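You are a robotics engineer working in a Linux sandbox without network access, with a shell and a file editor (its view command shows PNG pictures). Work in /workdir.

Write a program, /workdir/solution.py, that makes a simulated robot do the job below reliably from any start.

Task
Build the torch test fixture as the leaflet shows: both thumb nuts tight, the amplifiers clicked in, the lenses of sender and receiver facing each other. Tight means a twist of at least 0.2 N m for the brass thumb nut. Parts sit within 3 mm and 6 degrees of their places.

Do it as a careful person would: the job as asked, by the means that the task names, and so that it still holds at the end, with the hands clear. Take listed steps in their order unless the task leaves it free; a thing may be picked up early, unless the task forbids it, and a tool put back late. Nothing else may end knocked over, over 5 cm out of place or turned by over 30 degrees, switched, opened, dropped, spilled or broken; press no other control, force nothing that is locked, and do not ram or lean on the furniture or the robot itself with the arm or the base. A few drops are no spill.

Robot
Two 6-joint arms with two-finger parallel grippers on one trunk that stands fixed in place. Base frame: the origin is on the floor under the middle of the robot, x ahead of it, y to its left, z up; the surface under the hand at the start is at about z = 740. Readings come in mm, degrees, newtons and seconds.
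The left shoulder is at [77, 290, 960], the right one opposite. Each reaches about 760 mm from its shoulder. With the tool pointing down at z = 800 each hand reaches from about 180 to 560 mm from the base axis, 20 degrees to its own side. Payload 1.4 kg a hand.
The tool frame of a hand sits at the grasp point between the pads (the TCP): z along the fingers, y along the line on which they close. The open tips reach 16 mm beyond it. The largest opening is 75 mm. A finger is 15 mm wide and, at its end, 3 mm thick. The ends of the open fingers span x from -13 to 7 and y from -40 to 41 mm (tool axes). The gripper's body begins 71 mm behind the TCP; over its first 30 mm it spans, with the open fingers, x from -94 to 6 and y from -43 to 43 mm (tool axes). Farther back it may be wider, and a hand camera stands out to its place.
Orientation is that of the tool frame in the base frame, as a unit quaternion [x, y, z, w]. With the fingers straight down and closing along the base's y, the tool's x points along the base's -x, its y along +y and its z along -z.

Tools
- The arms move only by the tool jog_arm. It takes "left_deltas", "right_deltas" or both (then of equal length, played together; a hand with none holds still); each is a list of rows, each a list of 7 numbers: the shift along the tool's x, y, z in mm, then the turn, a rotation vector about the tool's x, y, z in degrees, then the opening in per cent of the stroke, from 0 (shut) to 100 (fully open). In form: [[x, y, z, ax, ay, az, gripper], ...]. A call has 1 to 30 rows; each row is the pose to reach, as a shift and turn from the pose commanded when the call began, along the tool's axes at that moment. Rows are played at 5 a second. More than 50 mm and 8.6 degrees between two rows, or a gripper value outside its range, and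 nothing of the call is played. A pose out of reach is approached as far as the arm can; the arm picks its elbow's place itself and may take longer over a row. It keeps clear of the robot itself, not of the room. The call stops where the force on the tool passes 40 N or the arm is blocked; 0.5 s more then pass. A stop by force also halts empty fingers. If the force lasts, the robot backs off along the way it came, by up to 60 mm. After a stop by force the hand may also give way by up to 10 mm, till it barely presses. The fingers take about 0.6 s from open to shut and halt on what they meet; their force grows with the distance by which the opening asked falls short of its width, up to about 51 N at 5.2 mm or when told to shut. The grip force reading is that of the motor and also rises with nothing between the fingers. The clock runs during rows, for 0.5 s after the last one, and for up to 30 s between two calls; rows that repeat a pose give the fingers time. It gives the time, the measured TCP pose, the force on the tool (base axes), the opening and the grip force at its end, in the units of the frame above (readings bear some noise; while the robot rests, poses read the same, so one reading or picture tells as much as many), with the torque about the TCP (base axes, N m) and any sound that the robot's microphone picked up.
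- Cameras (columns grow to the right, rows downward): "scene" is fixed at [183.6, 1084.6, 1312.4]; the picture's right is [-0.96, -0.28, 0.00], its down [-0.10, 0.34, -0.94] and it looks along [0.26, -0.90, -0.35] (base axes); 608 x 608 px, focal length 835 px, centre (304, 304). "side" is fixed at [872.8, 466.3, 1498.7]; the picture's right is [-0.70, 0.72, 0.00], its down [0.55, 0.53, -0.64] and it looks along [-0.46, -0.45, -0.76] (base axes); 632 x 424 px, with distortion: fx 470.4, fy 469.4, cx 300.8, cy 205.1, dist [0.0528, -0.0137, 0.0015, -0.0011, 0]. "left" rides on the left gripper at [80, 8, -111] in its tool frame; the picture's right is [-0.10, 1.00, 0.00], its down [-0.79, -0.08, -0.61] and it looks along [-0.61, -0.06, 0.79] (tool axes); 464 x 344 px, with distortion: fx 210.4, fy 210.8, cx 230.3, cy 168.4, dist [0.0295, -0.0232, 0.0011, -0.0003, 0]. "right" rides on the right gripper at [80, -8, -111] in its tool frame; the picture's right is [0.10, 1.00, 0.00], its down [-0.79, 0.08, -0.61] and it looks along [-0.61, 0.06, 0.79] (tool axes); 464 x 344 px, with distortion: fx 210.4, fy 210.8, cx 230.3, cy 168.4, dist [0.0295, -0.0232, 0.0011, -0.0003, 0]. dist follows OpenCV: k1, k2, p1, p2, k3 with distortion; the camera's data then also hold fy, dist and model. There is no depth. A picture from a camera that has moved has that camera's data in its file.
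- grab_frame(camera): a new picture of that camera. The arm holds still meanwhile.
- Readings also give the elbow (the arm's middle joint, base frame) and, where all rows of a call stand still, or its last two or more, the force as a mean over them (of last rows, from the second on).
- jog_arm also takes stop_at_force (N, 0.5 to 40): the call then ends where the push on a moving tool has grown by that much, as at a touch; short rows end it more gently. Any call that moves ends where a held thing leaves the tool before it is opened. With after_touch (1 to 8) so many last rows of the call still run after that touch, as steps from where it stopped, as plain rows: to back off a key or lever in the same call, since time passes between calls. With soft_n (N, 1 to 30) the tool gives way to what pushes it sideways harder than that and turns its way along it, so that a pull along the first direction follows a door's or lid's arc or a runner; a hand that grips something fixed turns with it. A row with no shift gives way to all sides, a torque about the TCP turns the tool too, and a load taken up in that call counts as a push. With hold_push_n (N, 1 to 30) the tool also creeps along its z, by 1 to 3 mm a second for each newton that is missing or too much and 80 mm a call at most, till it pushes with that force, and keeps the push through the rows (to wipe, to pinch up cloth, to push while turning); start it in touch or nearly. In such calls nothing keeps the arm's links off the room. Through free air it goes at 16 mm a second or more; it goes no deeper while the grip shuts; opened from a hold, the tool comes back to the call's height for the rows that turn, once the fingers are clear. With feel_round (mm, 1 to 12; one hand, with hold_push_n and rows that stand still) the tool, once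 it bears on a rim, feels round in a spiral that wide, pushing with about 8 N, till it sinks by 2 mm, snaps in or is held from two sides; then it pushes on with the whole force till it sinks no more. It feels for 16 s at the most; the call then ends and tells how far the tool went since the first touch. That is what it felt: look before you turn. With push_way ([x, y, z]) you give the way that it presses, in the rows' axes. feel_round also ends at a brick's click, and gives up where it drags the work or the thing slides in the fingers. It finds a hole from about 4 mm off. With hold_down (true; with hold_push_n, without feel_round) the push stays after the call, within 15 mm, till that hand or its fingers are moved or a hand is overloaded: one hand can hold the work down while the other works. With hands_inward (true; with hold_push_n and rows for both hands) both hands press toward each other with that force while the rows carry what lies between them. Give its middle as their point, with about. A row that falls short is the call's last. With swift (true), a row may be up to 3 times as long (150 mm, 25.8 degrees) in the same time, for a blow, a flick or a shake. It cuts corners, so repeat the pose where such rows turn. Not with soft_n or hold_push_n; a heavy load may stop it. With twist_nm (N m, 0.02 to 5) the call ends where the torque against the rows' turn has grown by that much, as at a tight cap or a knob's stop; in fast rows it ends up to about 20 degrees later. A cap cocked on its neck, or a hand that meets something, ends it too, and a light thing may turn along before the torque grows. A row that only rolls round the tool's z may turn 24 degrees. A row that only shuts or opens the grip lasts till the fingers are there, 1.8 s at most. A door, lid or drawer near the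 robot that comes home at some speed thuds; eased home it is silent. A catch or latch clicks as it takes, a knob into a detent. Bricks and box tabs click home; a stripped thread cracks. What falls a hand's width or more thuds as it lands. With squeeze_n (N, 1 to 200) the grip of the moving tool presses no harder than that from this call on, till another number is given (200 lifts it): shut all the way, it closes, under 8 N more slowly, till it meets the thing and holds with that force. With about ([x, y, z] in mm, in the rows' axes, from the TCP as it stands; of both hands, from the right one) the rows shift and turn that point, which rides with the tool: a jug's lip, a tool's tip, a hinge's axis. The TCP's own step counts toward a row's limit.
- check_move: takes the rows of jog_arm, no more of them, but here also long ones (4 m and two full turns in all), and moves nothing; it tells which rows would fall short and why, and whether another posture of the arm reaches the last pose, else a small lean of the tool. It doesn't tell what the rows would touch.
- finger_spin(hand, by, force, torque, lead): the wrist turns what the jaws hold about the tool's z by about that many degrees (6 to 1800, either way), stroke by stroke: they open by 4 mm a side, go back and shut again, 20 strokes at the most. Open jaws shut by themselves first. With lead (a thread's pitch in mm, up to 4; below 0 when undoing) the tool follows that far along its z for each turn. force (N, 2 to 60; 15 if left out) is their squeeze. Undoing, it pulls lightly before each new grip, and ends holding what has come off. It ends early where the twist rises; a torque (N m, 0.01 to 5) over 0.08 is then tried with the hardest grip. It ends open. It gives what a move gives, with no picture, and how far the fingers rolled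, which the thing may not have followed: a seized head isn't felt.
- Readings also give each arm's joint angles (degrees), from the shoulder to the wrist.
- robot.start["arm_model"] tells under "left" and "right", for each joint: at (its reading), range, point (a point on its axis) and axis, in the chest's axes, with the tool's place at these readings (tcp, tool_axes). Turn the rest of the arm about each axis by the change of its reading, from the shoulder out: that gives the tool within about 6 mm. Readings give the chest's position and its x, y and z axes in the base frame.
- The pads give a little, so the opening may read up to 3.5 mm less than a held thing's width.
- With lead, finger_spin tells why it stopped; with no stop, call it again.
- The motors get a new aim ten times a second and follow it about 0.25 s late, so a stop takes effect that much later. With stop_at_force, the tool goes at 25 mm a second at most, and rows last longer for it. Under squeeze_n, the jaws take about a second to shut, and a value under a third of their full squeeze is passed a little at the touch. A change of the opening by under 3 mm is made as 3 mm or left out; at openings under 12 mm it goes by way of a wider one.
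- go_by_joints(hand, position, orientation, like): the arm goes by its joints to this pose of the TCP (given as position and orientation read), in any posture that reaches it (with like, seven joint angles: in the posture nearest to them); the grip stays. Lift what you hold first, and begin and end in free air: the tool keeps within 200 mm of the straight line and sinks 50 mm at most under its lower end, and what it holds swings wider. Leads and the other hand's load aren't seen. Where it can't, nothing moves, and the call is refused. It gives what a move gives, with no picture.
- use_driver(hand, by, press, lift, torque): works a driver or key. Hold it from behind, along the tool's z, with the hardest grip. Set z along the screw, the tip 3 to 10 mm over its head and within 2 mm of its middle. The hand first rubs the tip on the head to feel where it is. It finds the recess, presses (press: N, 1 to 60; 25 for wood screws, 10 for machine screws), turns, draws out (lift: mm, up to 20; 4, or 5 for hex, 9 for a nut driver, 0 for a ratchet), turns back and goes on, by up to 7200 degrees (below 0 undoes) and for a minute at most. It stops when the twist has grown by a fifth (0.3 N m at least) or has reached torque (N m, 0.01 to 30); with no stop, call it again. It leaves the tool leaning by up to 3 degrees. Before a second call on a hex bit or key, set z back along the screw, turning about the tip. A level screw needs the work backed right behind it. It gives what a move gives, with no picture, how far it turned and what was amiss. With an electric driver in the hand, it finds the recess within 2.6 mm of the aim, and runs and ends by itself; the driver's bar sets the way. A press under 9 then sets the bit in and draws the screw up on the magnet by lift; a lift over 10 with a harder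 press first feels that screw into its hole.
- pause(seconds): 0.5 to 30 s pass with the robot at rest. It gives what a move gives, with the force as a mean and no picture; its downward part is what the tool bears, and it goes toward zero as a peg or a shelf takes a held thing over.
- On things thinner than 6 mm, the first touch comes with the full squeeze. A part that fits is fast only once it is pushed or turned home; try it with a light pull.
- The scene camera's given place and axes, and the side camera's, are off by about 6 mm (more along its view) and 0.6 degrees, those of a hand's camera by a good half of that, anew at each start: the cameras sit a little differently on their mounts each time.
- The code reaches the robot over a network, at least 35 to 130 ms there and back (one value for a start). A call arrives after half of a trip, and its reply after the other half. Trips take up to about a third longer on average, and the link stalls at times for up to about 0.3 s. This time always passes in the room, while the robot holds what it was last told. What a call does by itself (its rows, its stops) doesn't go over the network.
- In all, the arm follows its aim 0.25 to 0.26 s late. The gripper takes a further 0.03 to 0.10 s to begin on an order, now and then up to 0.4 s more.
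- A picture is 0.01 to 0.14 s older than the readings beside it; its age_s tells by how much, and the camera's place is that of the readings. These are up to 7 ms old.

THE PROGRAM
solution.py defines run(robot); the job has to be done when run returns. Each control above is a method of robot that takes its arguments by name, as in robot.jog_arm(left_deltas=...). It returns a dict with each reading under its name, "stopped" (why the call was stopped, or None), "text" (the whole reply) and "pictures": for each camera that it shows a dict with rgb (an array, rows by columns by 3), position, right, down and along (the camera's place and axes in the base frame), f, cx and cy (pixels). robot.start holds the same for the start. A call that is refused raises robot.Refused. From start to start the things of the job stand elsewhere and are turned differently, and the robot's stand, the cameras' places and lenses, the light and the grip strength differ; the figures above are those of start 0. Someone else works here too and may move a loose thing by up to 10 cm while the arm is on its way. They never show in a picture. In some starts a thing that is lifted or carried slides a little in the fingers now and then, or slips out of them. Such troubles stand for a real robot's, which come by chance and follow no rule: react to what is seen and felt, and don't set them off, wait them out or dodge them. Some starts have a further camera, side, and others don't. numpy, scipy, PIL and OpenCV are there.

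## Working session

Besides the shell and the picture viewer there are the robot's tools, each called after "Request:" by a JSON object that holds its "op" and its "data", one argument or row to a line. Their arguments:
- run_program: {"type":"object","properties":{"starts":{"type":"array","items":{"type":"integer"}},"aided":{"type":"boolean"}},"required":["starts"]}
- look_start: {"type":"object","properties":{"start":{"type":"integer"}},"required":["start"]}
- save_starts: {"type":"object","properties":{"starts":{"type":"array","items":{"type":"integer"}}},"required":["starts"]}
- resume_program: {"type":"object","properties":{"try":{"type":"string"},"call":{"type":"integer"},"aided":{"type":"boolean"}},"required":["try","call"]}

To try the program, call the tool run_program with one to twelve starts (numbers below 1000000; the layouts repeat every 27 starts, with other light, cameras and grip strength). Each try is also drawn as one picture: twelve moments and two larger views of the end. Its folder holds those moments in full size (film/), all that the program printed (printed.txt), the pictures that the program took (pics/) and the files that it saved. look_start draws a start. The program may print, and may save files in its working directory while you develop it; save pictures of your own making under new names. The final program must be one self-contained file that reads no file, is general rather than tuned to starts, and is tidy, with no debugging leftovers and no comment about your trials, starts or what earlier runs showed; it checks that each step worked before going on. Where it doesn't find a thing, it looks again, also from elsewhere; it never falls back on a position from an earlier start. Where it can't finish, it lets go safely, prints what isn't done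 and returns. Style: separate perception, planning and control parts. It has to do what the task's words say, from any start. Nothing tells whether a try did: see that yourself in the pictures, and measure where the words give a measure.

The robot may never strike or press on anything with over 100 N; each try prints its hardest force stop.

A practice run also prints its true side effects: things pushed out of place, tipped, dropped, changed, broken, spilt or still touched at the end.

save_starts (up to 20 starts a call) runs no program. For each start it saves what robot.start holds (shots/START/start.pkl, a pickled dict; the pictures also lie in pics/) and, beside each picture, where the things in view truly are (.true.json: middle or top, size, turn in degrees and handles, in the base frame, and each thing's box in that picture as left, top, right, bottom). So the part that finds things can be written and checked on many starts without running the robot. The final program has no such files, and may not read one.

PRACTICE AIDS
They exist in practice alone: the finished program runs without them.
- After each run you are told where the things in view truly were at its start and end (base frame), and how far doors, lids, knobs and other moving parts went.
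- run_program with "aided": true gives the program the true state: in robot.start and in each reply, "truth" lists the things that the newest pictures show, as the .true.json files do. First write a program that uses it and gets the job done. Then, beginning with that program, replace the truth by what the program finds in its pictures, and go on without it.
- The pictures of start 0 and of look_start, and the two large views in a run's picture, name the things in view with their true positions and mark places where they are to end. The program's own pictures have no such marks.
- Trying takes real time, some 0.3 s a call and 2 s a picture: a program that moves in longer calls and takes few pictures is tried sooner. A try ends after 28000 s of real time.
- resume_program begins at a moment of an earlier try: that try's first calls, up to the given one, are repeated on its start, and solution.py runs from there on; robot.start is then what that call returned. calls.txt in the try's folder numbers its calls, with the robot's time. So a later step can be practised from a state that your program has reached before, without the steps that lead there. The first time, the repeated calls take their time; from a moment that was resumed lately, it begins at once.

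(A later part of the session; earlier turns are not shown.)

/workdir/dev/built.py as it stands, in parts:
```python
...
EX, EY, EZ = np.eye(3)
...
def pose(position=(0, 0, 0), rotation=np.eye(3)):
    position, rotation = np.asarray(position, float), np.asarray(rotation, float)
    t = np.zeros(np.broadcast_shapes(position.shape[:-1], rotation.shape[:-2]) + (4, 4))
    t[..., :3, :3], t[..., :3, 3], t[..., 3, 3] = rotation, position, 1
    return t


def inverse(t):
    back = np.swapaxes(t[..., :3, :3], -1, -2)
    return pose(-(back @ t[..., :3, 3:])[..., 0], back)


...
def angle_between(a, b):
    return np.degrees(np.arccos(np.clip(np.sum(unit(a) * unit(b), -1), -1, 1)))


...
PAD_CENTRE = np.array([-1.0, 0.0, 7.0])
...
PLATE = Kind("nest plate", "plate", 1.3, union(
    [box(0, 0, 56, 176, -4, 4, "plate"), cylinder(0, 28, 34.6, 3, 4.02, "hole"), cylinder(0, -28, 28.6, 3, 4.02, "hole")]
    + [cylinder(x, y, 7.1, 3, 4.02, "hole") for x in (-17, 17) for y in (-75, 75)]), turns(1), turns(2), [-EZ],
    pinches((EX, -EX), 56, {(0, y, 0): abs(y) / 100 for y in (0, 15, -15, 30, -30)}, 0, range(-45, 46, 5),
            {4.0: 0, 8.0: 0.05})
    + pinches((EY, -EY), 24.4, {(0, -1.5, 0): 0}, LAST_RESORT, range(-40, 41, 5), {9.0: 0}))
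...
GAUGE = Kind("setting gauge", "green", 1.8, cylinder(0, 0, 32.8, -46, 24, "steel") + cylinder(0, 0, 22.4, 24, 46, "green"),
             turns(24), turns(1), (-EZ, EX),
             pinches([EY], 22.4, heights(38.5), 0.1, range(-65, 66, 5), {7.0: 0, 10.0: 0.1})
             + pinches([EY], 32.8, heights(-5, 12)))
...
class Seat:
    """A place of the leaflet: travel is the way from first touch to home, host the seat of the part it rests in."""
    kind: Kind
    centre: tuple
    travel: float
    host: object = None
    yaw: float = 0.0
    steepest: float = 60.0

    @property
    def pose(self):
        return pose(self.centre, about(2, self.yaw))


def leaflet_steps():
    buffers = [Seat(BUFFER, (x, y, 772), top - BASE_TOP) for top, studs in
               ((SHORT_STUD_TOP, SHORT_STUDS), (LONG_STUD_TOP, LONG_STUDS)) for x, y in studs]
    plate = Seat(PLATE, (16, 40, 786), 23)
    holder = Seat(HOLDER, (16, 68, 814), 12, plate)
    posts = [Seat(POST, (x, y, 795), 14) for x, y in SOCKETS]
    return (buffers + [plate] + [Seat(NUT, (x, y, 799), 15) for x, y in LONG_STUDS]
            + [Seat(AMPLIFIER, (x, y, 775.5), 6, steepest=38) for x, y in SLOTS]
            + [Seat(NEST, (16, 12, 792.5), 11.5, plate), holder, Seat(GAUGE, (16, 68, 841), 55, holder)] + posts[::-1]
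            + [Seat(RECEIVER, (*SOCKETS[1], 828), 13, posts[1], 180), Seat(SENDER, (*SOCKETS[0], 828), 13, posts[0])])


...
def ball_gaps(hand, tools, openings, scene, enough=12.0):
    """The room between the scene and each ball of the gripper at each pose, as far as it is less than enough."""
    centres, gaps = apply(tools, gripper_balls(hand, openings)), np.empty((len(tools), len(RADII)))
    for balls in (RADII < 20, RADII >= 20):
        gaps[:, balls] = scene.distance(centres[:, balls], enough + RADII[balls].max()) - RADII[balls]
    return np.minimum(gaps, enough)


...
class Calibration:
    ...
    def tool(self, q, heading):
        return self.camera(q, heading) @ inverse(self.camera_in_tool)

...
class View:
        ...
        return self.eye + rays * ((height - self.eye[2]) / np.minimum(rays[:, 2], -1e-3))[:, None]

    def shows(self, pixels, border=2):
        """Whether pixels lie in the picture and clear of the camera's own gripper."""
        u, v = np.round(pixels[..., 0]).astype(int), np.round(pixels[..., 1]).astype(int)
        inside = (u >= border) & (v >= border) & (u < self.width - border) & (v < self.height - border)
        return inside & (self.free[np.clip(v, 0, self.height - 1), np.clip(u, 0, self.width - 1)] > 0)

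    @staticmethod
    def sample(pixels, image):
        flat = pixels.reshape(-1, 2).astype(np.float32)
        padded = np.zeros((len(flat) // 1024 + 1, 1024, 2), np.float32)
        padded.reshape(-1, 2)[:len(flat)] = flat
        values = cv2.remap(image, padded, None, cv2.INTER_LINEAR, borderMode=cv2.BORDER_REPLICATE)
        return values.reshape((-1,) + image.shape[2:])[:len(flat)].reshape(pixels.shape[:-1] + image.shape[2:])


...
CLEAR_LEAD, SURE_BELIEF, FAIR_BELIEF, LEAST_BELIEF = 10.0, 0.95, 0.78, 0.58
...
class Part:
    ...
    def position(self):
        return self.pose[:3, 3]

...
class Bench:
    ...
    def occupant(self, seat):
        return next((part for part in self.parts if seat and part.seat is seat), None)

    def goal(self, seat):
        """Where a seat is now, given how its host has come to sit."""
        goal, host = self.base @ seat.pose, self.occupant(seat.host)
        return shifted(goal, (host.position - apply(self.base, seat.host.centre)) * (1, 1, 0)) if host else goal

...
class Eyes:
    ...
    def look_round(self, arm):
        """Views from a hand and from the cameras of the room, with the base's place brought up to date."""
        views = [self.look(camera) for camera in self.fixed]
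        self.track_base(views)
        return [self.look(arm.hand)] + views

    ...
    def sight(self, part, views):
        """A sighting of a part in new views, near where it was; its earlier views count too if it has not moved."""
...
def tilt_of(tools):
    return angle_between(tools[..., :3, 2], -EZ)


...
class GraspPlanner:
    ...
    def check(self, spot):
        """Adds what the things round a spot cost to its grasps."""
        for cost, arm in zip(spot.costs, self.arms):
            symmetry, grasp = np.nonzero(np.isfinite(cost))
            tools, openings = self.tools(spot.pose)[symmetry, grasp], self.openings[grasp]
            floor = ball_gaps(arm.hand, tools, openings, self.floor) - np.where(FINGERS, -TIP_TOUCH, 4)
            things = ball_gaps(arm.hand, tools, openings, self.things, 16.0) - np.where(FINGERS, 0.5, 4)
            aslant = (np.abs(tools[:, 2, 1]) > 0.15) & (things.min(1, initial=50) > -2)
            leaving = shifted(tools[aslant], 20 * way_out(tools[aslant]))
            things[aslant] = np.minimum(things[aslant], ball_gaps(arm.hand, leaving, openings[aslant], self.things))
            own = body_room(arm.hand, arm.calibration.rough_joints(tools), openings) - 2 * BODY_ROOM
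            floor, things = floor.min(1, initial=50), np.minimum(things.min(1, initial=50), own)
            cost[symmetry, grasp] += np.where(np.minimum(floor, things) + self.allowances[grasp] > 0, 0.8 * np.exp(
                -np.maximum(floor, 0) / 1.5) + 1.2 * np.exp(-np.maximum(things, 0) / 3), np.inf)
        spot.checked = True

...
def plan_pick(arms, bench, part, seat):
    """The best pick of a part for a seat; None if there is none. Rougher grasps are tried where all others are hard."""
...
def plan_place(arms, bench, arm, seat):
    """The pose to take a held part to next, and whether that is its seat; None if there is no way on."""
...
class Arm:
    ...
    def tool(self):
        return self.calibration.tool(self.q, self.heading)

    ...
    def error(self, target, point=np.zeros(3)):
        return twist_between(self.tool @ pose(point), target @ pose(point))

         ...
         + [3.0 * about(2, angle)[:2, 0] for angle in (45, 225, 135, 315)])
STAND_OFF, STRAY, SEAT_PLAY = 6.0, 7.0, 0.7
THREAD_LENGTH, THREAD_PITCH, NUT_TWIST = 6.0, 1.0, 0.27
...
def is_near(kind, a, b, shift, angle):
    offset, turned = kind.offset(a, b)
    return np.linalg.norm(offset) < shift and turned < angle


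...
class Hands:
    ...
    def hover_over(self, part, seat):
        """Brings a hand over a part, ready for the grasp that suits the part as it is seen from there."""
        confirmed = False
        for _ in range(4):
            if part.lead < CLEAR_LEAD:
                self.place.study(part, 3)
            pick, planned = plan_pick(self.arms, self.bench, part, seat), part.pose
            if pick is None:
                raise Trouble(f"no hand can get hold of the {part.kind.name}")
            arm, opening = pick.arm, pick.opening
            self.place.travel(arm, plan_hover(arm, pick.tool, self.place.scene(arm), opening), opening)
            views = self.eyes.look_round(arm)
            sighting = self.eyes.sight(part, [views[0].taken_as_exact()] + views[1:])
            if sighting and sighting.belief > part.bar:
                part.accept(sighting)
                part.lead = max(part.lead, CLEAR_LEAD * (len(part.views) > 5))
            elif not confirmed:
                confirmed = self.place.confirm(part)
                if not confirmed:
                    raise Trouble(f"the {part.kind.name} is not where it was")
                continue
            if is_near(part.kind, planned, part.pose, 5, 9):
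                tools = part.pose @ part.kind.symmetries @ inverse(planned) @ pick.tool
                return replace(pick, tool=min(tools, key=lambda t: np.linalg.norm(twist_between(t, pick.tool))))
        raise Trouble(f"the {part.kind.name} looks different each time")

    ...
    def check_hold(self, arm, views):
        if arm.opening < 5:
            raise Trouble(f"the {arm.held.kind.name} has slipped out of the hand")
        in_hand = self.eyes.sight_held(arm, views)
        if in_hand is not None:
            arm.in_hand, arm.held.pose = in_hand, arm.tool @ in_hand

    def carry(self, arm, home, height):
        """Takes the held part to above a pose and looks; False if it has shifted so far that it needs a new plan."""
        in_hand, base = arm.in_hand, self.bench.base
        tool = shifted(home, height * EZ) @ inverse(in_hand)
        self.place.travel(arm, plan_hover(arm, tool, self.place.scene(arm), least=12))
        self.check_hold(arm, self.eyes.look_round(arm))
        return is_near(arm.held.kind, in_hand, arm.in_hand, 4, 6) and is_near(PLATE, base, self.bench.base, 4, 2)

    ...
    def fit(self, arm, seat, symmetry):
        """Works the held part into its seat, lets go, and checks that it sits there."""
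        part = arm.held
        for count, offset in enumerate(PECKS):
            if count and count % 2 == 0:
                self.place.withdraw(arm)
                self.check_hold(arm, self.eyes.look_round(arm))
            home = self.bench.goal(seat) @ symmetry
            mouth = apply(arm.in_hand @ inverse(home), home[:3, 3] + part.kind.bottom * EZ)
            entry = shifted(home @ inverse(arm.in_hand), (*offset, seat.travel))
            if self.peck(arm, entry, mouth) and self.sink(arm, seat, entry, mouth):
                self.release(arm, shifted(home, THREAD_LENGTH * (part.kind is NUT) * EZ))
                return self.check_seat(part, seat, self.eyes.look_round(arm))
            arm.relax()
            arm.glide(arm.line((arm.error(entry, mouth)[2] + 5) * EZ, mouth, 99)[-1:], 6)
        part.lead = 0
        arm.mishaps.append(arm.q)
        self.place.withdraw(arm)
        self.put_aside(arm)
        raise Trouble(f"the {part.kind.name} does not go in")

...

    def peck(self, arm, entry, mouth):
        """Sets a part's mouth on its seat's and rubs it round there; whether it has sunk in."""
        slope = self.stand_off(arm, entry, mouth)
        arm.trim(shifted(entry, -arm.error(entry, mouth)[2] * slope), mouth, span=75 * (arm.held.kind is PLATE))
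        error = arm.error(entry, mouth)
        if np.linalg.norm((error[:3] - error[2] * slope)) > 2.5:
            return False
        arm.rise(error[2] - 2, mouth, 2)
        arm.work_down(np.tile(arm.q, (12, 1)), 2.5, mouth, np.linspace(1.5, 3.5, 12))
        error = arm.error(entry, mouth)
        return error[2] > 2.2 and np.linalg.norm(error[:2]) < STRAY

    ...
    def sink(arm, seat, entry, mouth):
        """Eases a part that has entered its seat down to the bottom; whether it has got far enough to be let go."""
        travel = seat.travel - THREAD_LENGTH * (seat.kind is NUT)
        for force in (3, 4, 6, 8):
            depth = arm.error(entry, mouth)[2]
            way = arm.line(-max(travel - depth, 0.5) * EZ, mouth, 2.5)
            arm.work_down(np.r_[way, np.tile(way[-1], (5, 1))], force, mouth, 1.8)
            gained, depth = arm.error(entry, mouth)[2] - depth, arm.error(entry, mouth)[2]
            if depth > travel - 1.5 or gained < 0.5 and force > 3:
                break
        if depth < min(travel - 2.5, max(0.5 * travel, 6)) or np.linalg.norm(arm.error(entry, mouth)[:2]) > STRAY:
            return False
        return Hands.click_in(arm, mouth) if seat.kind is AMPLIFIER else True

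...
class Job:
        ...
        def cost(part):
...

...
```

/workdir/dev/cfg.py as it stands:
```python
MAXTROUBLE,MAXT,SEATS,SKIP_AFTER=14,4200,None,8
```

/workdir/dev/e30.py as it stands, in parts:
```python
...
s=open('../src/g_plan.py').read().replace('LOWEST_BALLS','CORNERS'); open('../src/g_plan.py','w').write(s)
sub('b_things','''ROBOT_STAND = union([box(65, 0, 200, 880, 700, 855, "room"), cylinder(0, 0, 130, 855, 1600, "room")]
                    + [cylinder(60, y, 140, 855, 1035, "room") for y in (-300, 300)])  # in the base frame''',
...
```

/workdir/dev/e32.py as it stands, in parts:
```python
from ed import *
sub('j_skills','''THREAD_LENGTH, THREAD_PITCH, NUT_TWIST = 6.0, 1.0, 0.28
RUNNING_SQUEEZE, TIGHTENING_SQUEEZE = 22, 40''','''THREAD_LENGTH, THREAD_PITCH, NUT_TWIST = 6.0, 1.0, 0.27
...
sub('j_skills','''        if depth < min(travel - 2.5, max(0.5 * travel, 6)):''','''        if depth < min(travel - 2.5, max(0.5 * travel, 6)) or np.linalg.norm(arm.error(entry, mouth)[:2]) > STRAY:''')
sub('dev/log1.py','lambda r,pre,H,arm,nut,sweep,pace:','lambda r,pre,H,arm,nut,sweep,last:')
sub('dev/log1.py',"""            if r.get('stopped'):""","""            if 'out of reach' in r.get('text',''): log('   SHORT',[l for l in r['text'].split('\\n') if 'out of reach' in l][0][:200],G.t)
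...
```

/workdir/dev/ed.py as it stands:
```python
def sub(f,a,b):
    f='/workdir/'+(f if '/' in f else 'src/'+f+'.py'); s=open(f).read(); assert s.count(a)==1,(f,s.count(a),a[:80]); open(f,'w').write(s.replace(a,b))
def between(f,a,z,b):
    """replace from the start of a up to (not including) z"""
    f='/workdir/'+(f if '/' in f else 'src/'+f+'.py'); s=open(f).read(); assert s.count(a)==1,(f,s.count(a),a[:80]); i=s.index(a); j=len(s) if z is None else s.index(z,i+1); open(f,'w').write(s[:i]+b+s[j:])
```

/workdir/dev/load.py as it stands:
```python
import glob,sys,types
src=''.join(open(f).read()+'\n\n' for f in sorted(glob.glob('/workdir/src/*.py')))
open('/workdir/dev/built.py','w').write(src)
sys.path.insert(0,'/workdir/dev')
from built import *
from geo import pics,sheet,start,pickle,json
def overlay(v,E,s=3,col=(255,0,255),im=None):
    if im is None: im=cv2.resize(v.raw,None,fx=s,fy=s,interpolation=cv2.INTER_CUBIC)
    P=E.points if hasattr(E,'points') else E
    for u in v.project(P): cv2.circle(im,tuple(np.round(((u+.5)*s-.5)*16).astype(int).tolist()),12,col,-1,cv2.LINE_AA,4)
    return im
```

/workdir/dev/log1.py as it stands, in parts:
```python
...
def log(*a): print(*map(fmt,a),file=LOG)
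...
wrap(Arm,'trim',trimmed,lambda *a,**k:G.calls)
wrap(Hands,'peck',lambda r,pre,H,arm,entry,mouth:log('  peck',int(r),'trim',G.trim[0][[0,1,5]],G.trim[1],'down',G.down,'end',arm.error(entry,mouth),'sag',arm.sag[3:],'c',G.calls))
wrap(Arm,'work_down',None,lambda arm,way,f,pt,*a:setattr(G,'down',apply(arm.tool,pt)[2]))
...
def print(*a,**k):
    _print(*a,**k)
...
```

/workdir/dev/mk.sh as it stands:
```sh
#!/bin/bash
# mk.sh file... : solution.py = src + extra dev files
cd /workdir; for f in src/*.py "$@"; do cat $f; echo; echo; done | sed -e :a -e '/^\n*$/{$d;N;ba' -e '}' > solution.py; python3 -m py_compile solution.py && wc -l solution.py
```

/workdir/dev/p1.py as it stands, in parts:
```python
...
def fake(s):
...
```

```bash
cd /workdir; cat src/e_find.py
```

```text
# ----------------------------------------------------------------------------
# Perception: finding the parts and the leaflet
# ----------------------------------------------------------------------------
TINTS = dict(red=(7, 9, 0.42), orange=(21, 11, 0.38), brass=(42, 12, 0.33), yellow=(58, 14, 0.2),
             green=(114, 32, 0.14), blue=(222, 18, 0.22))  # hue, its spread, least saturation
PALLORS = dict(glass=(45, 0.06), steel=(91, 0.06), white=(121, 0.25))  # window in pixels, least brightness over the mat
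FLOORS = [MATERIAL[name] for name in ("table", "mat", "base", "cradle", "room", "paper")]
CLEAR_LEAD, SURE_BELIEF, FAIR_BELIEF, LEAST_BELIEF = 10.0, 0.95, 0.78, 0.58
BENCH_AREA = np.array([(-250.0, -420.0), (230.0, 410.0)])


def ramp(values, zero, one):
    return np.clip((values - zero) / (one - zero), -1, 1)


def backdrop_of(view, scene):
    """The material that the known things put at each pixel, and their distance from the camera."""
    pixels = np.mgrid[0:view.height:2, 0:view.width:2][::-1] + 0.5
    distance, index = scene.cast(view.eye, view.rays(pixels.reshape(2, -1).T))
    return [np.kron(values.reshape(pixels.shape[1:]), np.ones((2, 2), values.dtype))[:view.height, :view.width]
            for values in (np.where(index < 0, MATERIAL["room"], scene.material[index]), np.float32(distance.clip(0, 9e3)))]


def excess(values, mask, window, unit_size):
    """By how much values exceed their median nearby, within a mask."""
    if not mask.any():
        return values * 0
    level = (values - np.median(values[mask])) / unit_size + 128
    return (level - cv2.medianBlur(np.where(mask, np.clip(level, 0, 255), 128).astype(np.uint8), window)) * unit_size


def likeness(view, backdrop, material):
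    """How much each pixel looks like a material, from -1 to 1; 0 where the view cannot tell."""
    image = view.image(0.78) + 1
    hue, saturation, value = cv2.split(cv2.cvtColor(image, cv2.COLOR_RGB2HSV))
    if material in TINTS:
        middle, spread, least = TINTS[material]
        like = np.minimum(ramp(np.abs((hue - middle + 180) % 360 - 180), spread, 0.6 * spread),
                          ramp(saturation, least, 1.25 * least))
    elif material == "plate":
        like = ramp(value, 90, 75)
    else:
        mat, table = (cv2.erode(np.uint8(backdrop == MATERIAL[name]) * view.free, np.ones((3, 3))) > 0
                      for name in ("mat", "table"))
        blueness = cv2.GaussianBlur(np.log(image[..., 2] / image[..., 0]), (0, 0), 1.0)
        window, least = PALLORS[material]
        like = (mat * ramp(excess(np.log(value), mat, window, 0.005), least, least + 0.08)
                + table * ramp(excess(blueness, table, 121, 0.002), 0.022, 0.045)) * (saturation < 0.25) * (value > 90)
        like = np.maximum(like, -0.3) if material == "steel" else like
    alike = [MATERIAL[material]] + [MATERIAL["cloth"]] * (material in ("red", "blue"))
    mute = np.isin(backdrop, alike) | (like < 0) & ~np.isin(backdrop, FLOORS) | (view.free == 0)
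    return np.where(mute, 0, like).astype(np.float32)


def sharpest(views, point, count):
    """The views that show a point largest."""
    showing = [view for view in views if view.shows(view.project(point), 6) and view.depth(point) > 40]
    return sorted(showing, key=lambda view: np.linalg.norm(point - view.eye) / view.focal[0])[:count]


def ground_near(scene, centre, reach):
    """A function that gives the height of the known things under points within reach of a centre."""
    firm = scene[~np.isin(scene.material, [MATERIAL[name] for name in ("room", "paper", "cloth")])]
    steps = np.arange(-reach, reach + 2, 2.0)
    rays = unit(np.stack(np.meshgrid(steps, steps, [-1e5], indexing="ij"), -1).reshape(-1, 3))
    heights = TABLE_TOP + np.maximum(1e5 + firm.cast(np.r_[centre[:2], TABLE_TOP + 1e5], rays)[0] * rays[:, 2], 0)

    def height(points):
        cells = np.clip(np.round((points[..., :2] - centre[:2] + reach) / 2), 0, len(steps) - 1).astype(int)
        return heights[cells[..., 0] * len(steps) + cells[..., 1]]
    return height


def dropped(kind, poses, height):
    """The poses raised or lowered until the part touches what is under it."""
    points = apply(poses, kind.shape.skin(5) * 0.97)
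    rise = np.max(height(points) - points[..., 2], -1) + 0.03 * np.max(poses[:, None, 2, 3] - points[..., 2], -1)
    return shifted(poses, np.outer(rise, EZ))


def label_contrast(views, place):
    """How much better an amplifier's two lines of print match the hands' views as it stands than upside down."""
    grid = np.mgrid[7:8, -18:18.1:1, -10:10.1:1][:, 0].transpose(1, 2, 0)
    ink = sum((np.abs(grid[..., 1]) < half) & (np.abs(grid[..., 2] - z) < 2.3) for half, z in ((15.5, 6), (9, -1.8)))
    pattern = ink - ink[:, ::-1] - (ink - ink[:, ::-1]).mean(0)
    total = 0.0
    for view in views:
        facing = unit(apply(inverse(place), view.eye))[0]
        pixels = view.project(apply(place, grid * (np.sign(facing), 1, 1)))
        if view.camera in HANDS and abs(facing) > 0.35 and view.shows(pixels).all():
            brightness = np.log(view.sample(pixels, view.light).mean(2) + 1e-3) / 2.2
            total -= np.clip(np.sum(pattern * brightness) / np.sum(pattern ** 2), -0.1, 0.1)
    return total


def righted(kind, place):
    """The level pose nearest to a given one."""
    axis, steepest = place[:3, 2], place[:3, np.argmax(np.abs(place[2, :3]))]
    lying = kind.is_round and abs(axis[2]) < 0.7
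    righting = swing(axis, axis * (1, 1, 0)) if lying else swing(steepest * np.sign(steepest[2]), EZ)
    return pose(place[:3, 3], righting @ place[:3, :3])


def levelled(kind, place, scene):
    """The pose near a given one in which a part rests level on flat ground; None if there is none."""
    level = righted(kind, place)
    ground = ground_near(scene, place[:3, 3], kind.radius + 4)(apply(level, np.r_[[np.zeros(3)], 0.85 * kind.skin]))
    rise, lean = ground.max() - kind.shape.at(level).lowest(), np.linalg.norm(twist_between(place, level))
    return shifted(level, rise * EZ) if ground[0] > ground.max() - 0.5 and abs(rise) < 8 and lean < 12 else None


def resting_fit(kind, views, place, others, seated=False):
    """A fit near a pose: level on the ground or in a seat, unless the views clearly show the part leaning."""
    free = align(views, kind.shape, place, doubt_of(2, 5), others, (4, 2.5, 1.5))
    level = righted(kind, place) if seated else levelled(kind, place, others)
    if level is None:
        return free
    doubt = doubt_of((1, 1, 2.5) if seated else (2, 2, 0.1), (0.1, 0.1, 5))
    flat = align(views, kind.shape, level, doubt, others, (4, 2.5, 1.5))
    return flat if flat.merit > free.merit - 0.12 * free.seen - 3 else free


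def best_look_alike(kind, views, place, others, favour=0.0, seated=False):
    """The best fit among a favoured pose and those that are easily mistaken for it, and its lead over the next."""
    rivals = place @ kind.look_alikes
    if len(rivals) > 3:
        rivals = sorted(rivals, key=lambda p: -align(views, kind.shape, p, doubt_of(0.5, 1), others, [1.5]).merit)[:3]
    fits = [resting_fit(kind, views, p, others, seated) for p in [place, *rivals]]
    has_label = kind is AMPLIFIER and not seated
    merits = [fit.merit + (200 * label_contrast(views, fit.pose) if has_label else 0) for fit in fits]
    merits[0] += favour
    return fits[np.argmax(merits)], np.diff(np.sort(merits + [-np.inf]))[-1]


@dataclass
class Sighting:
    """A fit, the views it rests on, how convincing it is, and its lead over poses that look alike."""
    fit: Fit
    views: list
    belief: float
    lead: float


class Finder:
    """Searches views for a kind of part among the things that are known."""

    def __init__(self, views, scene, kind):
        self.views, self.scene, self.kind = views, scene, kind
        self.materials = [kind.colour] + ["steel"] * (kind is GAUGE)
        self.leaflet, self.maps, self.ranges = scene[scene.material == MATERIAL["paper"]], {}, {}
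        for view in views:
            backdrop, self.ranges[view] = backdrop_of(view, scene)
            self.maps.update({(view, name): likeness(view, backdrop, name) for name in self.materials})

    def sees(self, view, points, pixels):
        """Whether points are in a view and not behind a known thing."""
        unhidden = np.linalg.norm(points - view.eye, axis=-1) < view.sample(pixels, self.ranges[view]) + 15
        return view.shows(pixels) & (view.depth(points) > 40) & unhidden

    def support(self, views, material, points):
        """How well the views agree that there is a material at each point."""
        votes = np.array([view.sample(pixels, self.maps[view, material]) * self.sees(view, points, pixels)
                          for view, pixels in ((view, view.project(points)) for view in views)])
        return votes.sum(0) / (np.abs(votes).sum(0) + 0.7)

    def proposals(self, area, count):
        """The likeliest places in an area, from patches of the part's colour that stand out from their surroundings."""
        levels = [749.0, 757.0, 768.0, 782.0, 800.0] + [830.0] * (self.kind is GAUGE)
        grid = np.stack(np.meshgrid(np.arange(*area[:, 0], 4.0), np.arange(*area[:, 1], 4.0), levels, indexing="ij"), -1)
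        support = np.where(self.leaflet.distance(grid) < 4, -1, self.support(self.views, self.kind.colour, grid))
        size = np.median(self.kind.shape.half[self.kind.shape.material == MATERIAL[self.kind.colour]][0]) / 4
        merit = cv2.GaussianBlur(support, (0, 0), 0.45 * size)
        merit -= 0.6 * cv2.morphologyEx(merit + 1, cv2.MORPH_OPEN, np.ones((int(4 * size) + 7,) * 2))
        points = []
        while len(points) < count and merit.max() > -0.25:
            points.append(grid[np.unravel_index(np.argmax(merit), merit.shape)])
            merit[np.linalg.norm((grid - points[-1])[..., :2], axis=-1) < 0.6 * self.kind.radius + 8] = -np.inf
        return points

    def colour_score(self, views, poses):
        """How well each pose puts the part's surface on its colour, and the air round it off that colour."""
        scores = []
        for material in self.materials:
            solids = self.kind.shape[self.kind.shape.material == MATERIAL[material]]
            inside, outside = (self.support(views, material, apply(poses, solids.grown(by).skin())) for by in (-1.5, 5))
            scores.append(inside.mean(1) - 0.3 * np.maximum(outside, 0).mean(1))
        return np.average(scores, 0, [1, 0.5][:len(scores)])

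    def colour_share(self, views, place):
        """How much of the part's picture at a pose has its colour, less how much of the air round it has."""
        shape, sums = self.kind.shape.at(place), np.full(4, 1e-6)
        for view in views:
            corners = view.project(shape.grown(6).skin())
            pixels = np.stack(np.meshgrid(*np.linspace(corners.min(0), corners.max(0), 40).T), -1).reshape(-1, 2)
            (_, core), (_, body), (_, rim), (distance, halo) = (
                shape.grown(by).cast(view.eye, view.rays(pixels)) for by in (-1, 0, 1.5, 5))
            shown = view.shows(pixels) & (distance < view.sample(pixels, self.ranges[view]) + 8)
            for material in self.materials:
                like, coloured = view.sample(pixels, self.maps[view, material]), shape.material == MATERIAL[material]
                inside, outside = like[shown & (core >= 0) & coloured[body]], like[shown & (rim < 0) & coloured[halo]]
                weight = np.sqrt(np.prod(np.ptp(corners, axis=0)) / max(len(inside), 1))
                sums += weight * np.array([inside.sum(), np.sum(np.abs(inside) + 0.15), outside.clip(0).sum(), len(outside)])
        return sums[0] / sums[1] - 0.6 * sums[2] / (sums[3] + 0.01)

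    def belief(self, views, fit):
        """How convincing a fit is; 1 is good. Clear edges make up for colours that are lost in the shade."""
        return fit.share + max(self.colour_share(views, fit.pose), 2 * fit.share - 0.35)

    def rough_poses(self, views, point):
        """For each way that the part can rest, the pose near a point that best matches the colours."""
        kind, random = self.kind, np.random.default_rng(0)
        height = ground_near(self.scene, point, 1.6 * kind.radius + 16)
        found = []
        leaning = [about(1, 55)] * (kind in (GAUGE, POST, HOLDER) and bool(self.leaflet.distance(point) < 35))
        for rest in kind.rests[:1] if len(kind.look_alikes) > 3 else kind.rests + leaning:
            best = np.zeros((1, 5))
            for count, scatter in ((420, (*[2 + 0.2 * kind.radius] * 2, 9, 9, 200)), (200, (2.5, 2.5, 6, 6, 10)),
                                   (200, (1.3, 1.3, 4, 4, 5))):
                draws = best[np.arange(count) % len(best)] + scatter * random.normal(size=(count, 5))
                draws[::2, 2:4] = 0
                rotations = turn(draws[:, 2:] * (1, 1, 0)) @ about(2, draws[:, 4]) @ rest
                poses = dropped(kind, pose(point + draws[:, :3] * (1, 1, 0) - rotations @ kind.patch, rotations), height)
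                scores = self.colour_score(views, poses) - 0.00017 * kind.radius * np.linalg.norm(draws[:, 2:4], axis=1)
                best = draws[np.argsort(-scores)[:10]]
            found.append((scores.max(), poses[np.argmax(scores)]))
        top = max(score for score, _ in found)
        return [place for score, place in found if score > max(top - 0.25, 0)]

    def examine(self, point):
        """The best sighting of the part near a point; None if there is nothing like it."""
        views = sharpest([view for view in self.views if self.sees(view, point, view.project(point))], point, 6)
        fits = [align(views, self.kind.shape, place, doubt_of(3, 120 / self.kind.radius), self.scene, (6, 4, 2.5, 1.5))
                for place in (self.rough_poses(views, point) if views else [])]
        return self.examine_pose(views, max(fits, key=lambda fit: fit.merit).pose) if fits else None

    def examine_pose(self, views, place):
        fit, lead = best_look_alike(self.kind, views, place, self.scene)
        return Sighting(fit, views, self.belief(views, fit), lead)

    def search(self, area):
        """Sightings of the part in an area, the most convincing first."""
        sightings = []
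        if self.kind is PLATE:
            sightings.append(self.examine_pose(sharpest(self.views, PLATE_ON_CRADLES[:3, 3], 6), PLATE_ON_CRADLES))
        for point in [] if sightings and sightings[0].fit.share > 0.5 else self.proposals(area, 5):
            sightings += filter(None, [self.examine(point)])
            if sightings and sightings[-1].belief > 1.3:
                break
        return sorted(sightings, key=lambda sighting: -sighting.belief)


def leaflet_pose(x, yaw):
    return pose((x, 0, TABLE_TOP), about(2, yaw) @ about(1, LEAFLET_LEAN))


def find_leaflet(views):
    """The leaflet behind the mat, as the leaning plane on which the views show the same print."""
    def agreement(place, step):
        across = np.arange(-400, 401, step)
        grid = apply(place, np.stack(np.meshgrid([0], across, np.arange(15, 200, step)), -1).reshape(-1, 3))
        details = []
        for view, grey in zip(views, greys):
            pixels = view.project(grid).reshape(len(across), -1, 2)
            facing = unit(view.eye - grid) @ place[:3, 0] < -0.3
            shown = np.uint8(view.shows(pixels) & (facing & (view.depth(grid) > 60)).reshape(len(across), -1))
            patch = view.sample(pixels, grey)
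            detail = np.clip(cv2.GaussianBlur(patch, (0, 0), 0.8) - cv2.GaussianBlur(patch, (0, 0), 2.5), -0.08, 0.08)
            details.append(detail * cv2.erode(shown, np.ones((5, 5))))
        columns = np.sum(np.sum(details, 0) ** 2 - np.sum(np.square(details), 0), 1) * step ** 2
        return across, columns

    greys = [np.log(view.image(1.3).mean(2) + 5) for view in views]
    best = np.array([180.0, 0.0])
    for step, xs, yaws in ((8.0, range(-80, 81, 8), range(-20, 21, 4)), (4.0, range(-9, 10, 3), range(-3, 4))):
        best = max(best + list(itertools.product(xs, yaws)), key=lambda c: agreement(leaflet_pose(*c), step)[1].sum())
    across, columns = agreement(leaflet_pose(*best), 4.0)
    printed = np.convolve(np.minimum(columns, 0.3 * np.percentile(columns, 85)), np.ones(int(LEAFLET_WIDTH / 4) - 10), "same")
    middle = np.mean(across[printed > 0.97 * printed.max()])
    return box(78, middle, 160, LEAFLET_WIDTH + 20, 0, LEAFLET_HEIGHT, "paper").at(leaflet_pose(*best))
```

```bash
cd /workdir/dev; export OMP_NUM_THREADS=1; cat > e1.py <<'EOF'
from ed import *
sub('g_plan','''            floor, things = floor.min(1, initial=50), np.minimum(things.min(1, initial=50), own)
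            cost[symmetry, grasp] += np.where(np.minimum(floor, things) + self.allowances[grasp] > 0, 0.8 * np.exp(
                -np.maximum(floor, 0) / 1.5) + 1.2 * np.exp(-np.maximum(things, 0) / 3), np.inf)
''','''            shut = ball_gaps(arm.hand, tools, self.widths[grasp], self.things, 3.0).min(1, initial=50) - 0.5
            floor, things = floor.min(1, initial=50), np.minimum(things.min(1, initial=50), own)
            tightness = 0.8 * np.exp(-np.maximum(floor, 0) / 1.5) + 1.2 * np.exp(-np.maximum(things, 0) / 3)
            fits = np.min([floor, things, shut], 0) + self.allowances[grasp] > 0
            cost[symmetry, grasp] += np.where(fits, tightness, np.inf)
''')
sub('b_things','''    """A place of the leaflet: travel is the way from first touch to home, host the seat of the part it rests in."""''',
'''    """A place of the leaflet: travel is the way from first touch to home, host the seat of the part it rests in.

    The hand should lean no more than steepest there, and a part that goes farther aside than stray has missed."""''')
sub('b_things','''    steepest: float = 60.0
''','''    steepest: float = 60.0
    stray: float = 7.0
''')
sub('b_things','Seat(GAUGE, (16, 68, 841), 55, holder)] + posts[::-1]','Seat(GAUGE, (16, 68, 841), 55, holder, stray=16)]\n            + posts[::-1]')
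sub('j_skills','STAND_OFF, STRAY, SEAT_PLAY = 6.0, 7.0, 0.7','STAND_OFF, SEAT_PLAY = 6.0, 0.7')
sub('j_skills','if self.peck(arm, entry, mouth) and','if self.peck(arm, seat, entry, mouth) and')
sub('j_skills','def peck(self, arm, entry, mouth)','def peck(self, arm, seat, entry, mouth)')
sub('j_skills','np.linalg.norm(error[:2]) < STRAY','np.linalg.norm(error[:2]) < seat.stray')
sub('j_skills','''        if depth < min(travel - 2.5, max(0.5 * travel, 6)) or np.linalg.norm(arm.error(entry, mouth)[:2]) > STRAY:''',
'''        if depth < min(travel - 2.5, max(0.5 * travel, 6)) or np.linalg.norm(arm.error(entry, mouth)[:2]) > seat.stray:''')
sub('j_skills','''                self.check_hold(arm, self.eyes.look_round(arm))
            home = self.bench.goal(seat) @ symmetry''','''                views = self.eyes.look_round(arm)
                self.check_hold(arm, views)
                if not self.is_host_in_place(seat, views):
                    break
            home = self.bench.goal(seat) @ symmetry''')
sub('j_skills','''    @staticmethod
    def stand_off(''','''    def is_host_in_place(self, seat, views):
        host = self.bench.occupant(seat.host)
        if host is None or host.kind is PLATE:
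            return True
        sighting = self.eyes.sight(host, views)
        return bool(sighting) and sighting.belief > LEAST_BELIEF - 0.2 and is_near(host.kind, host.pose, sighting.fit.pose, 6, 8)

    @staticmethod
    def stand_off(''')
sub('dev/log1.py',"lambda r,pre,H,arm,entry,mouth:log('  peck'","lambda r,pre,H,arm,seat,entry,mouth:log('  peck'")
EOF
python3 e1.py; sed -n 40,80p p1.py
```

```text
            else: o+=f' [{k.name} loop]'
        p.pose=seat.pose; p.seat=seat
        if k is NUT: r=plan_stroke(arms,B,p); o+=f'/{r[2]-r[3]:.0f}@{tilt_of(r[1]):.0f}' if r else '/NONE'
    return o+f' t={time.time()-t0:.0f}'
if __name__=='__main__':
    import multiprocessing as mp,sys
    print('\n'.join(mp.Pool(2).map(work,[int(a) for a in sys.argv[1:]] or range(27))))
```

```bash
cd /workdir/dev; export OMP_NUM_THREADS=1; ls; cat > p5.py <<'EOF'
from p1 import *
def work(s):
    arms,B,F=fake(s); o=f'{s:2d} {F[0,3]:.0f},{F[1,3]:4.0f} '; t0=time.time()
    for seat in leaflet_steps():
        k=seat.kind; R=[(plan_pick(arms,B,p,seat),p) for p in B.parts if p.kind is k and not p.seat]
        if not R: o+=' ?'; continue
        pl,p=min(R,key=lambda r:r[0].cost if r[0] else 99)
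        if pl is None: o+=f" [{k.name.split()[-1][:4]} FAIL T{p.t['tilt']} {p.position[:2].round()}]"
        else:
            n=0; tr=''
            while pl and n<4:
                a=pl.arm; a.held=p; a.in_hand=inverse(pl.tool)@p.pose; a.opening=pl.width-1; r=plan_place(arms,B,a,seat); a.held=None; n+=1
                if k is GAUGE: tr+=f"(z{(inverse(p.pose)@pl.tool@pose(PAD_CENTRE))[2,3]:.0f} T{angle_between(p.pose[:3,2],EZ):.0f} t{tilt_of(pl.tool):.0f}>{tilt_of(r[0]@inverse(a.in_hand)) if r else -1:.0f})"
                if r is None: o+=' [noplace]'; break
                p.pose=r[0]
                if r[1]: o+=f" {k.name.split()[-1][:2]}{n if n>1 else ''}{'w' if k is PLATE and pl.width<40 else ''}:{tilt_of(r[0]@inverse(a.in_hand)):.0f}{tr}"; break
                pl=plan_pick(arms,B,p,seat)
            else: o+=f' [{k.name} loop]'
        p.pose=seat.pose; p.seat=seat
    return o+f' t={time.time()-t0:.0f}'
if __name__=='__main__':
    import multiprocessing as mp,sys
    print('\n'.join(mp.Pool(2).map(work,[int(a) for a in sys.argv[1:]] or range(27))))
EOF
time python3 p5.py
```

```text
V.pkl
V1.pkl
V11.pkl
V12.pkl
V19.pkl
V2.pkl
V6.pkl
V7.pkl
a1.py
a2.py
a3.py
a4.py
a5.py
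a6.py
ba.py
ba2.py
bel.pkl
bel.py
built.py
cal1.py
cfg.py
cfg0.py
cm.pkl
cm1.py
cm2.py
cm3.py
cm4.pkl
cm4.py
cm5.py
cm6.py
crops.py
cs.py
d4.py
det.py
det_0.pkl
det_1.pkl
det_10.pkl
det_11.pkl
det_12.pkl
det_13.pkl
det_14.pkl
det_15.pkl
det_16.pkl
det_17.pkl
det_18.pkl
det_19.pkl
det_2.pkl
det_20.pkl
det_21.pkl
det_22.pkl
det_23.pkl
det_24.pkl
det_25.pkl
det_26.pkl
det_3.pkl
det_4.pkl
det_5.pkl
det_6.pkl
det_7.pkl
det_8.pkl
det_9.pkl
dv.py
e1.py
e2.py
e3.py
e30.py
e31.py
e32.py
e33.py
e4.py
e5.py
e6.py
e7.py
ed.py
ev_held.py
ev_loc.py
fit1.py
fit2.py
geo.py
h0.py
lf_020_start81.pkl
lf_020_start82.pkl
lf_020_start83.pkl
lf_020_start84.pkl
lf_020_start85.pkl
lf_020_start86.pkl
lf_020_start87.pkl
lf_020_start88.pkl
lf_020_start89.pkl
lf_020_start90.pkl
lf_020_start91.pkl
lf_020_start92.pkl
lf_025_start120.pkl
lf_025_start121.pkl
lf_025_start122.pkl
lf_025_start123.pkl
lf_025_start124.pkl
lf_025_start125.pkl
lf_025_start126.pkl
lf_025_start127.pkl
lf_026_start128.pkl
lf_026_start129.pkl
lf_026_start130.pkl
lf_026_start131.pkl
lf_026_start132.pkl
lf_026_start133.pkl
lf_026_start134.pkl
lg.sh
lk.py
lm.pkl
lm.py
load.py
log1.py
m1.py
mk.sh
mock.py
models.py
mon.sh
p1.py
pk.py
plot.py
rb.pkl
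rb.py
rb2.pkl
rb2.py
rb3.pkl
rb4.py
rb5.py
stk.py
sv.py
t1.py
t10.py
t11.py
t12.py
t5.py
t6.py
t7.py
t8.py
t9.py
vj.py
xlib.py
 0 560, -40  bu:20 bu:30 bu:25 bu:30 pl:35 nu:25 nu:55 am2:20 am3:20 ne:30 ho:30 ga:40(z39 T0 t40>40) po:25 po:55 re2:25 se2:60 t=20
 1 560, -90  bu:25 bu:35 bu:30 bu2:25 pl:30 nu:30 nu2:25 am3:15 am3:25 ne:25 ho:35 ga:35(z38 T0 t35>35) po2:50 po2:45 re2:25 se:15 t=20
 2 460, -90  bu:0 bu:15 bu:5 bu:5 pl:10 nu:40 nu:65 am2:0 [ampl FAIL T73 [-213. -186.]] ne:5 ho2:50 ga:20(z38 T0 t20>20) po:5 po:0 re:5 se:5 t=18
 3 510, -40  bu:20 bu:20 bu:15 bu:35 pl:30 nu:15 nu:35 am2:10 am3:5 ne:25 ho:25 ga:25(z39 T0 t25>25) po:15 po:20 re:5 se:5 t=16
 4 460, 110  bu:5 bu:45 bu:45 bu2:50 pl:0 nu:0 nu:15 am3:0 am3:0 ne:0 ho:5 ga:20(z38 T0 t20>20) po:20 po:10 re:25 se:10 t=35
 5 410,  10  bu:0 bu:0 bu:0 bu:5 pl:0 nu:25 nu2:60 am3:0 am3:0 ne:0 ho:5 ga:25(z39 T0 t25>25) po:5 po:5 re:0 se:20 t=30
 6 410, 110  bu:0 bu:0 bu:5 bu2:50 pl:0 nu:0 nu:65 am3:0 am3:0 ne:5 ho:0 ga:50(z40 T90 t42>50) po:10 po2:0 re:10 se3:0 t=62
 7 510, -90  bu:0 bu:25 bu:20 bu:45 pl:25 nu:20 nu:10 am2:5 am3:15 ne:15 ho:30 ga:30(z39 T60 t49>30) po:15 po:5 re2:45 se:5 t=18
 8 510,  10  bu:20 bu:15 bu:10 bu:30 pl:25 nu:10 nu:25 am3:10 am3:0 ne:20 ho:20 ga2:45(z-5 T90 t30>15)(z38 T90 t45>45) po:20 po:51 re:20 se2:55 t=29
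 9 510,  60  bu:20 bu:15 bu:5 bu2:50 pl:15 nu:10 nu2:55 am2:5 am3:0 ne:20 ho:15 ga:40(z39 T0 t40>40) po:25 po:15 re:30 se:15 t=27
10 560, -40  bu:30 bu:30 bu:20 bu:40 pl:45 nu:25 nu:45 am3:20 am3:20 ne:30 ho:30 ga:40(z39 T0 t40>40) po:25 po:15 re:25 se:15 t=14
11 460,  60  bu:0 bu:5 bu:5 bu:15 pl:0 nu:0 nu:10 am2:0 am3:0 ne:25 ho:5 ga:30(z38 T0 t30>30) po:15 po:5 re2:15 se:35 t=38
12 560,  60  bu:25 bu:20 bu:15 bu:35 pl:35 nu:15 nu2:35 am2:15 am3:5 ne:25 [hold FAIL T90 [163. 180.]] ga:25(z39 T0 t25>25) po:35 po:50 re:30 se:25 t=21
13 560, -40  bu:30 bu:30 bu:40 bu2:50 pl:45 nu:25 nu:30 am3:20 am3:20 ne:30 ho:35 ga:40(z39 T0 t40>40) po:25 po:61 re2:25 se:20 t=42
14 510, 110  bu:15 bu:10 bu:5 bu:20 pl:10 nu:5 nu:20 am2:0 am3:0 ne:10 ho2:50 ga:25(z39 T0 t25>25) po:30 po:60 re:30 se2:20 t=44
15 510,  10  bu:25 bu:15 bu:10 bu:30 pl:25 nu:10 nu:30 am2:20 am3:0 ne:20 ho:60 ga2:20(z-5 T90 t30>60)(z38 T0 t20>20) po:20 po:10 re:20 se2:55 t=40
16 560, -40  bu:25 bu:30 bu:25 bu:45 plw:35 nu:25 nu:45 am:45 am3:20 ne:30 ho:35 ga:40(z39 T0 t40>40) po:25 po:15 re:25 se:10 t=25
17 560, -40  bu:20 bu:30 bu:20 bu2:45 pl:35 nu:25 nu2:40 am3:20 am3:20 ne:30 ho:30 ga:40(z39 T0 t40>40) po:25 po:15 re:60 se2:50 t=55
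18 560, 110  bu:20 bu:20 bu:15 bu:40 pl:30 nu:15 nu:30 am3:10 am3:0 ne:20 ho:25 ga2:25(z-3 T86 t43>45)(z39 T0 t25>25) po:40 po:25 re:40 se:30 t=31
19 560, -90  bu:20 bu:35 bu:25 bu:45 pl:45 nu:30 nu:50 am:45 am3:25 ne:30 ho:35 ga:35(z38 T0 t35>35) po:35 po:45 re:25 se:0 t=25
20 460, 110  bu:5 bu:0 bu:0 bu:45 pl:0 nu:0 nu:60 am3:0 am3:0 ne:0 ho:0 ga:15(z39 T0 t15>15) po:20 po:10 re:25 se2:35 t=55
21 510, 110  bu:15 bu:10 bu:5 bu:50 pl:5 nu:5 nu:20 am3:0 am3:0 ne:5 ho:15 ga:20(z38 T0 t20>20) po:30 po:20 re:40 se:55 t=35
22 460,  10  bu:15 bu:50 bu2:45 bu2:55 pl:5 nu:5 nu:20 am3:0 am3:0 ne:15 ho:10 ga:30(z38 T0 t30>30) po:10 po:10 re:20 se:0 t=105
23 560, -40  bu:25 bu:30 bu:20 bu:45 pl:45 nu:25 nu:45 am3:20 am3:20 ne:30 ho:60 ga2:60(z-5 T82 t13>5)(z38 T90 t30>60) po:25 po:20 re3:25 se:20 t=37
24 410,  60  bu:0 bu:5 bu:15 bu:5 pl:0 nu:0 nu:65 am3:0 am3:0 ne:0 ho:0 ga:20(z38 T0 t20>20) po:5 po:0 re:10 se2:40 t=64
25 460, -40  bu:5 bu:10 bu:5 bu:40 pl:15 nu:5 nu:15 am3:0 am3:0 ne:10 ho:15 ga:25(z39 T0 t25>25) po:10 po:10 re:5 se:0 t=52
26 610,  60  bu:35 bu:30 bu:25 bu:45 plw:35 nu:25 nu:45 am2:25 am3:20 ne:35 ho:60 ga:50(z39 T0 t50>50) po:45 po:60 re2:45 se2:35 t=39
real	8m44.533s
user	15m15.207s
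sys	0m14.523s
```

```bash
cd /workdir/dev; export OMP_NUM_THREADS=1; cat vj.py; (time python3 vj.py 83 120) 2>&1 | tail -20
```

```text
from sv import *
import time,os,sys
nm=lambda k:k.name.split()[-1][:4]
MANUAL={}
def stock(l):
    """bench after set-up with wrong or lost parts put at their true poses"""
    run=RUNS[l]; f=glob.glob(f'/workdir/runs/{run}/case_*_stock.pkl')
    if not f:
        n=int(re.search(r'#(\d+)',open(f'/workdir/runs/{run}/log.txt').read().split('SET UP')[1])[1]); f=[cpath(run,n)]
    c=load_case(f[0]); B=c['bench']; T=p1.truth(l); pl=[t for t in T if t['name']=='nest plate'][0]['centre']; F=np.array([pl[0]+150,pl[1],0.])
    B.obstacles[0]=ROBOT_STAND.at(c['arms'][0]['cal']['first_stand']@pose(-foot('left')))
    fake=p1.fake(l)[1].parts; used=set()
    for p in B.parts:
        m=[q for q in fake if q.kind is p.kind and not p.lost and np.linalg.norm(q.position-p.position)<9 and q not in used]
        p.ok=bool(m); used|=set(m[:1]); p.t=m[0].t if m else None
    for p in B.parts:
        if not p.ok:
            q=[q for q in fake if q.kind is p.kind and q not in used][0]; used.add(q); p.pose,p.lost,p.t=q.pose,False,q.t
            if (l,nm(p.kind)) in MANUAL: p.pose=pose(p.position,MANUAL[l,nm(p.kind)])
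    return arms_of(c),B
def why(arms,B,p,seat):
    def ok(parts,obst=None):
        C=copy.copy(B); C.parts=parts
        if obst is not None: C.obstacles=obst
        return plan_pick(arms,C,p,seat)
    if ok([q for q in B.parts if q.seat or q is p]): return 'loose'
    if ok([p]): return 'seated'
    if ok([p],B.obstacles[:1]): return 'leaflet'
    return 'stand' if ok([p],[]) else 'reach'
def work(l):
    arms,B=stock(l); o=f'{l:2d} '; t0=time.time()
    def aside(p):
        pl=plan_pick(arms,B,p,[s for s in leaflet_steps() if s.kind is p.kind][0]); a=pl.arm
        a.held=p; a.in_hand=inverse(pl.tool)@nudged(p.pose,np.r_[np.zeros(5),pl.skew]); a.opening=pl.width-1; r=plan_rest(B,a); a.held=None
        if r is None: return 'NOREST'
        p.pose=r; return ''
    for p in plan_early_picks(arms,B,leaflet_steps()): o+=f' EARLY-{nm(p.kind)}{p.position[:2].round()}'+aside(p)
    for seat in leaflet_steps():
        k=seat.kind; R=[(plan_pick(arms,B,p,seat),p) for p in B.parts if p.kind is k and not p.seat]
        pl,p=min(R,key=lambda r:r[0].cost if r[0] else 99)
        nb=plan_clearing(arms,B,p)
        if nb: o+=f' CLEAR-{nm(nb.kind)}'+aside(nb); pl=plan_pick(arms,B,p,seat)
        g=grasp_cost(arms,B,p); o+=f' g{g:.1f}'*int(g>1.6)
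        if pl is None: o+=f" [{nm(k)} FAIL {why(arms,B,p,seat)} T{p.t['tilt']} {p.position[:2].round()}{'' if p.ok else ' fake'}]"
        else:
            n=0; c0=pl.cost; w0=pl.width; o+=f" SKEW{pl.skew}"*bool(pl.skew)
            while pl and n<4:
                a=pl.arm; a.held=p; a.in_hand=inverse(pl.tool)@nudged(p.pose,np.r_[np.zeros(5),pl.skew]); a.opening=pl.width-1; r=plan_place(arms,B,a,seat); a.held=None; n+=1
                if r is None: o+=f' [{nm(k)} noplace]'; break
                p.pose=r[0]
                if r[1]: o+=f" {nm(k)[:2]}{n if n>1 else ''}{f'(c{c0:.0f}w{w0:.0f})' if c0>5.5 else ''}:{tilt_of(r[0]@inverse(a.in_hand)):.0f}"; break
                pl=plan_pick(arms,B,p,seat)
            else: o+=f' [{nm(k)} loop]'
        p.pose=seat.pose; p.seat=seat
        if k is NUT: r=plan_stroke(arms,B,p); o+=f'/{r[2]:.0f}' if r else '/NONE'
    return o+f' t={time.time()-t0:.0f}'
if __name__=='__main__':
    import multiprocessing as mp
    print('\n'.join(mp.Pool(2).map(work,[int(a) for a in sys.argv[1:]] or range(27),1)))
        ~~~~^^^
KeyError: 83
"""

The above exception was the direct cause of the following exception:

Traceback (most recent call last):
  File "/workdir/dev/vj.py", line 59, in <module>
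    print('\n'.join(mp.Pool(2).map(work,[int(a) for a in sys.argv[1:]] or range(27),1)))
                    ~~~~~~~~~~~~~~^^^^^^^^^^^^^^^^^^^^^^^^^^^^^^^^^^^^^^^^^^^^^^^^^^^^
KeyError: 83

real	0m1.860s
user	0m1.180s
sys	0m0.207s
```

```bash
cd /workdir/dev; export OMP_NUM_THREADS=1; (time python3 vj.py 2 12) 2>&1 | tail -8; cd ..; sed -i 's/sightings\[-1\].belief > 1.3/sightings[-1].belief > 1.2/' src/e_find.py; dev/mk.sh dev/log1.py dev/cfg.py
```

```text
 2  bu:0 bu:20 bu:5 bu:5 pl:10 nu:20/195 nu2(c6w26):50/195 am2:0 ginf am3(c10w27):10 ne:5 ho2(c6w42):50 ga:20 po:5 po:0 re:15 se:0 t=69
12  EARLY-post[94. 71.] bu:30 bu:25 bu:15 bu:35 pl:25 nu:20/150 nu2(c6w26):60/90 am3(c7w40):15 am3(c8w40):5 ne:25 ginf ho2(c8w33):50 ga:30 po:35 po:35 re:35 se:15 t=53

real	1m11.043s
user	1m47.555s
sys	0m3.265s
2759 solution.py
```

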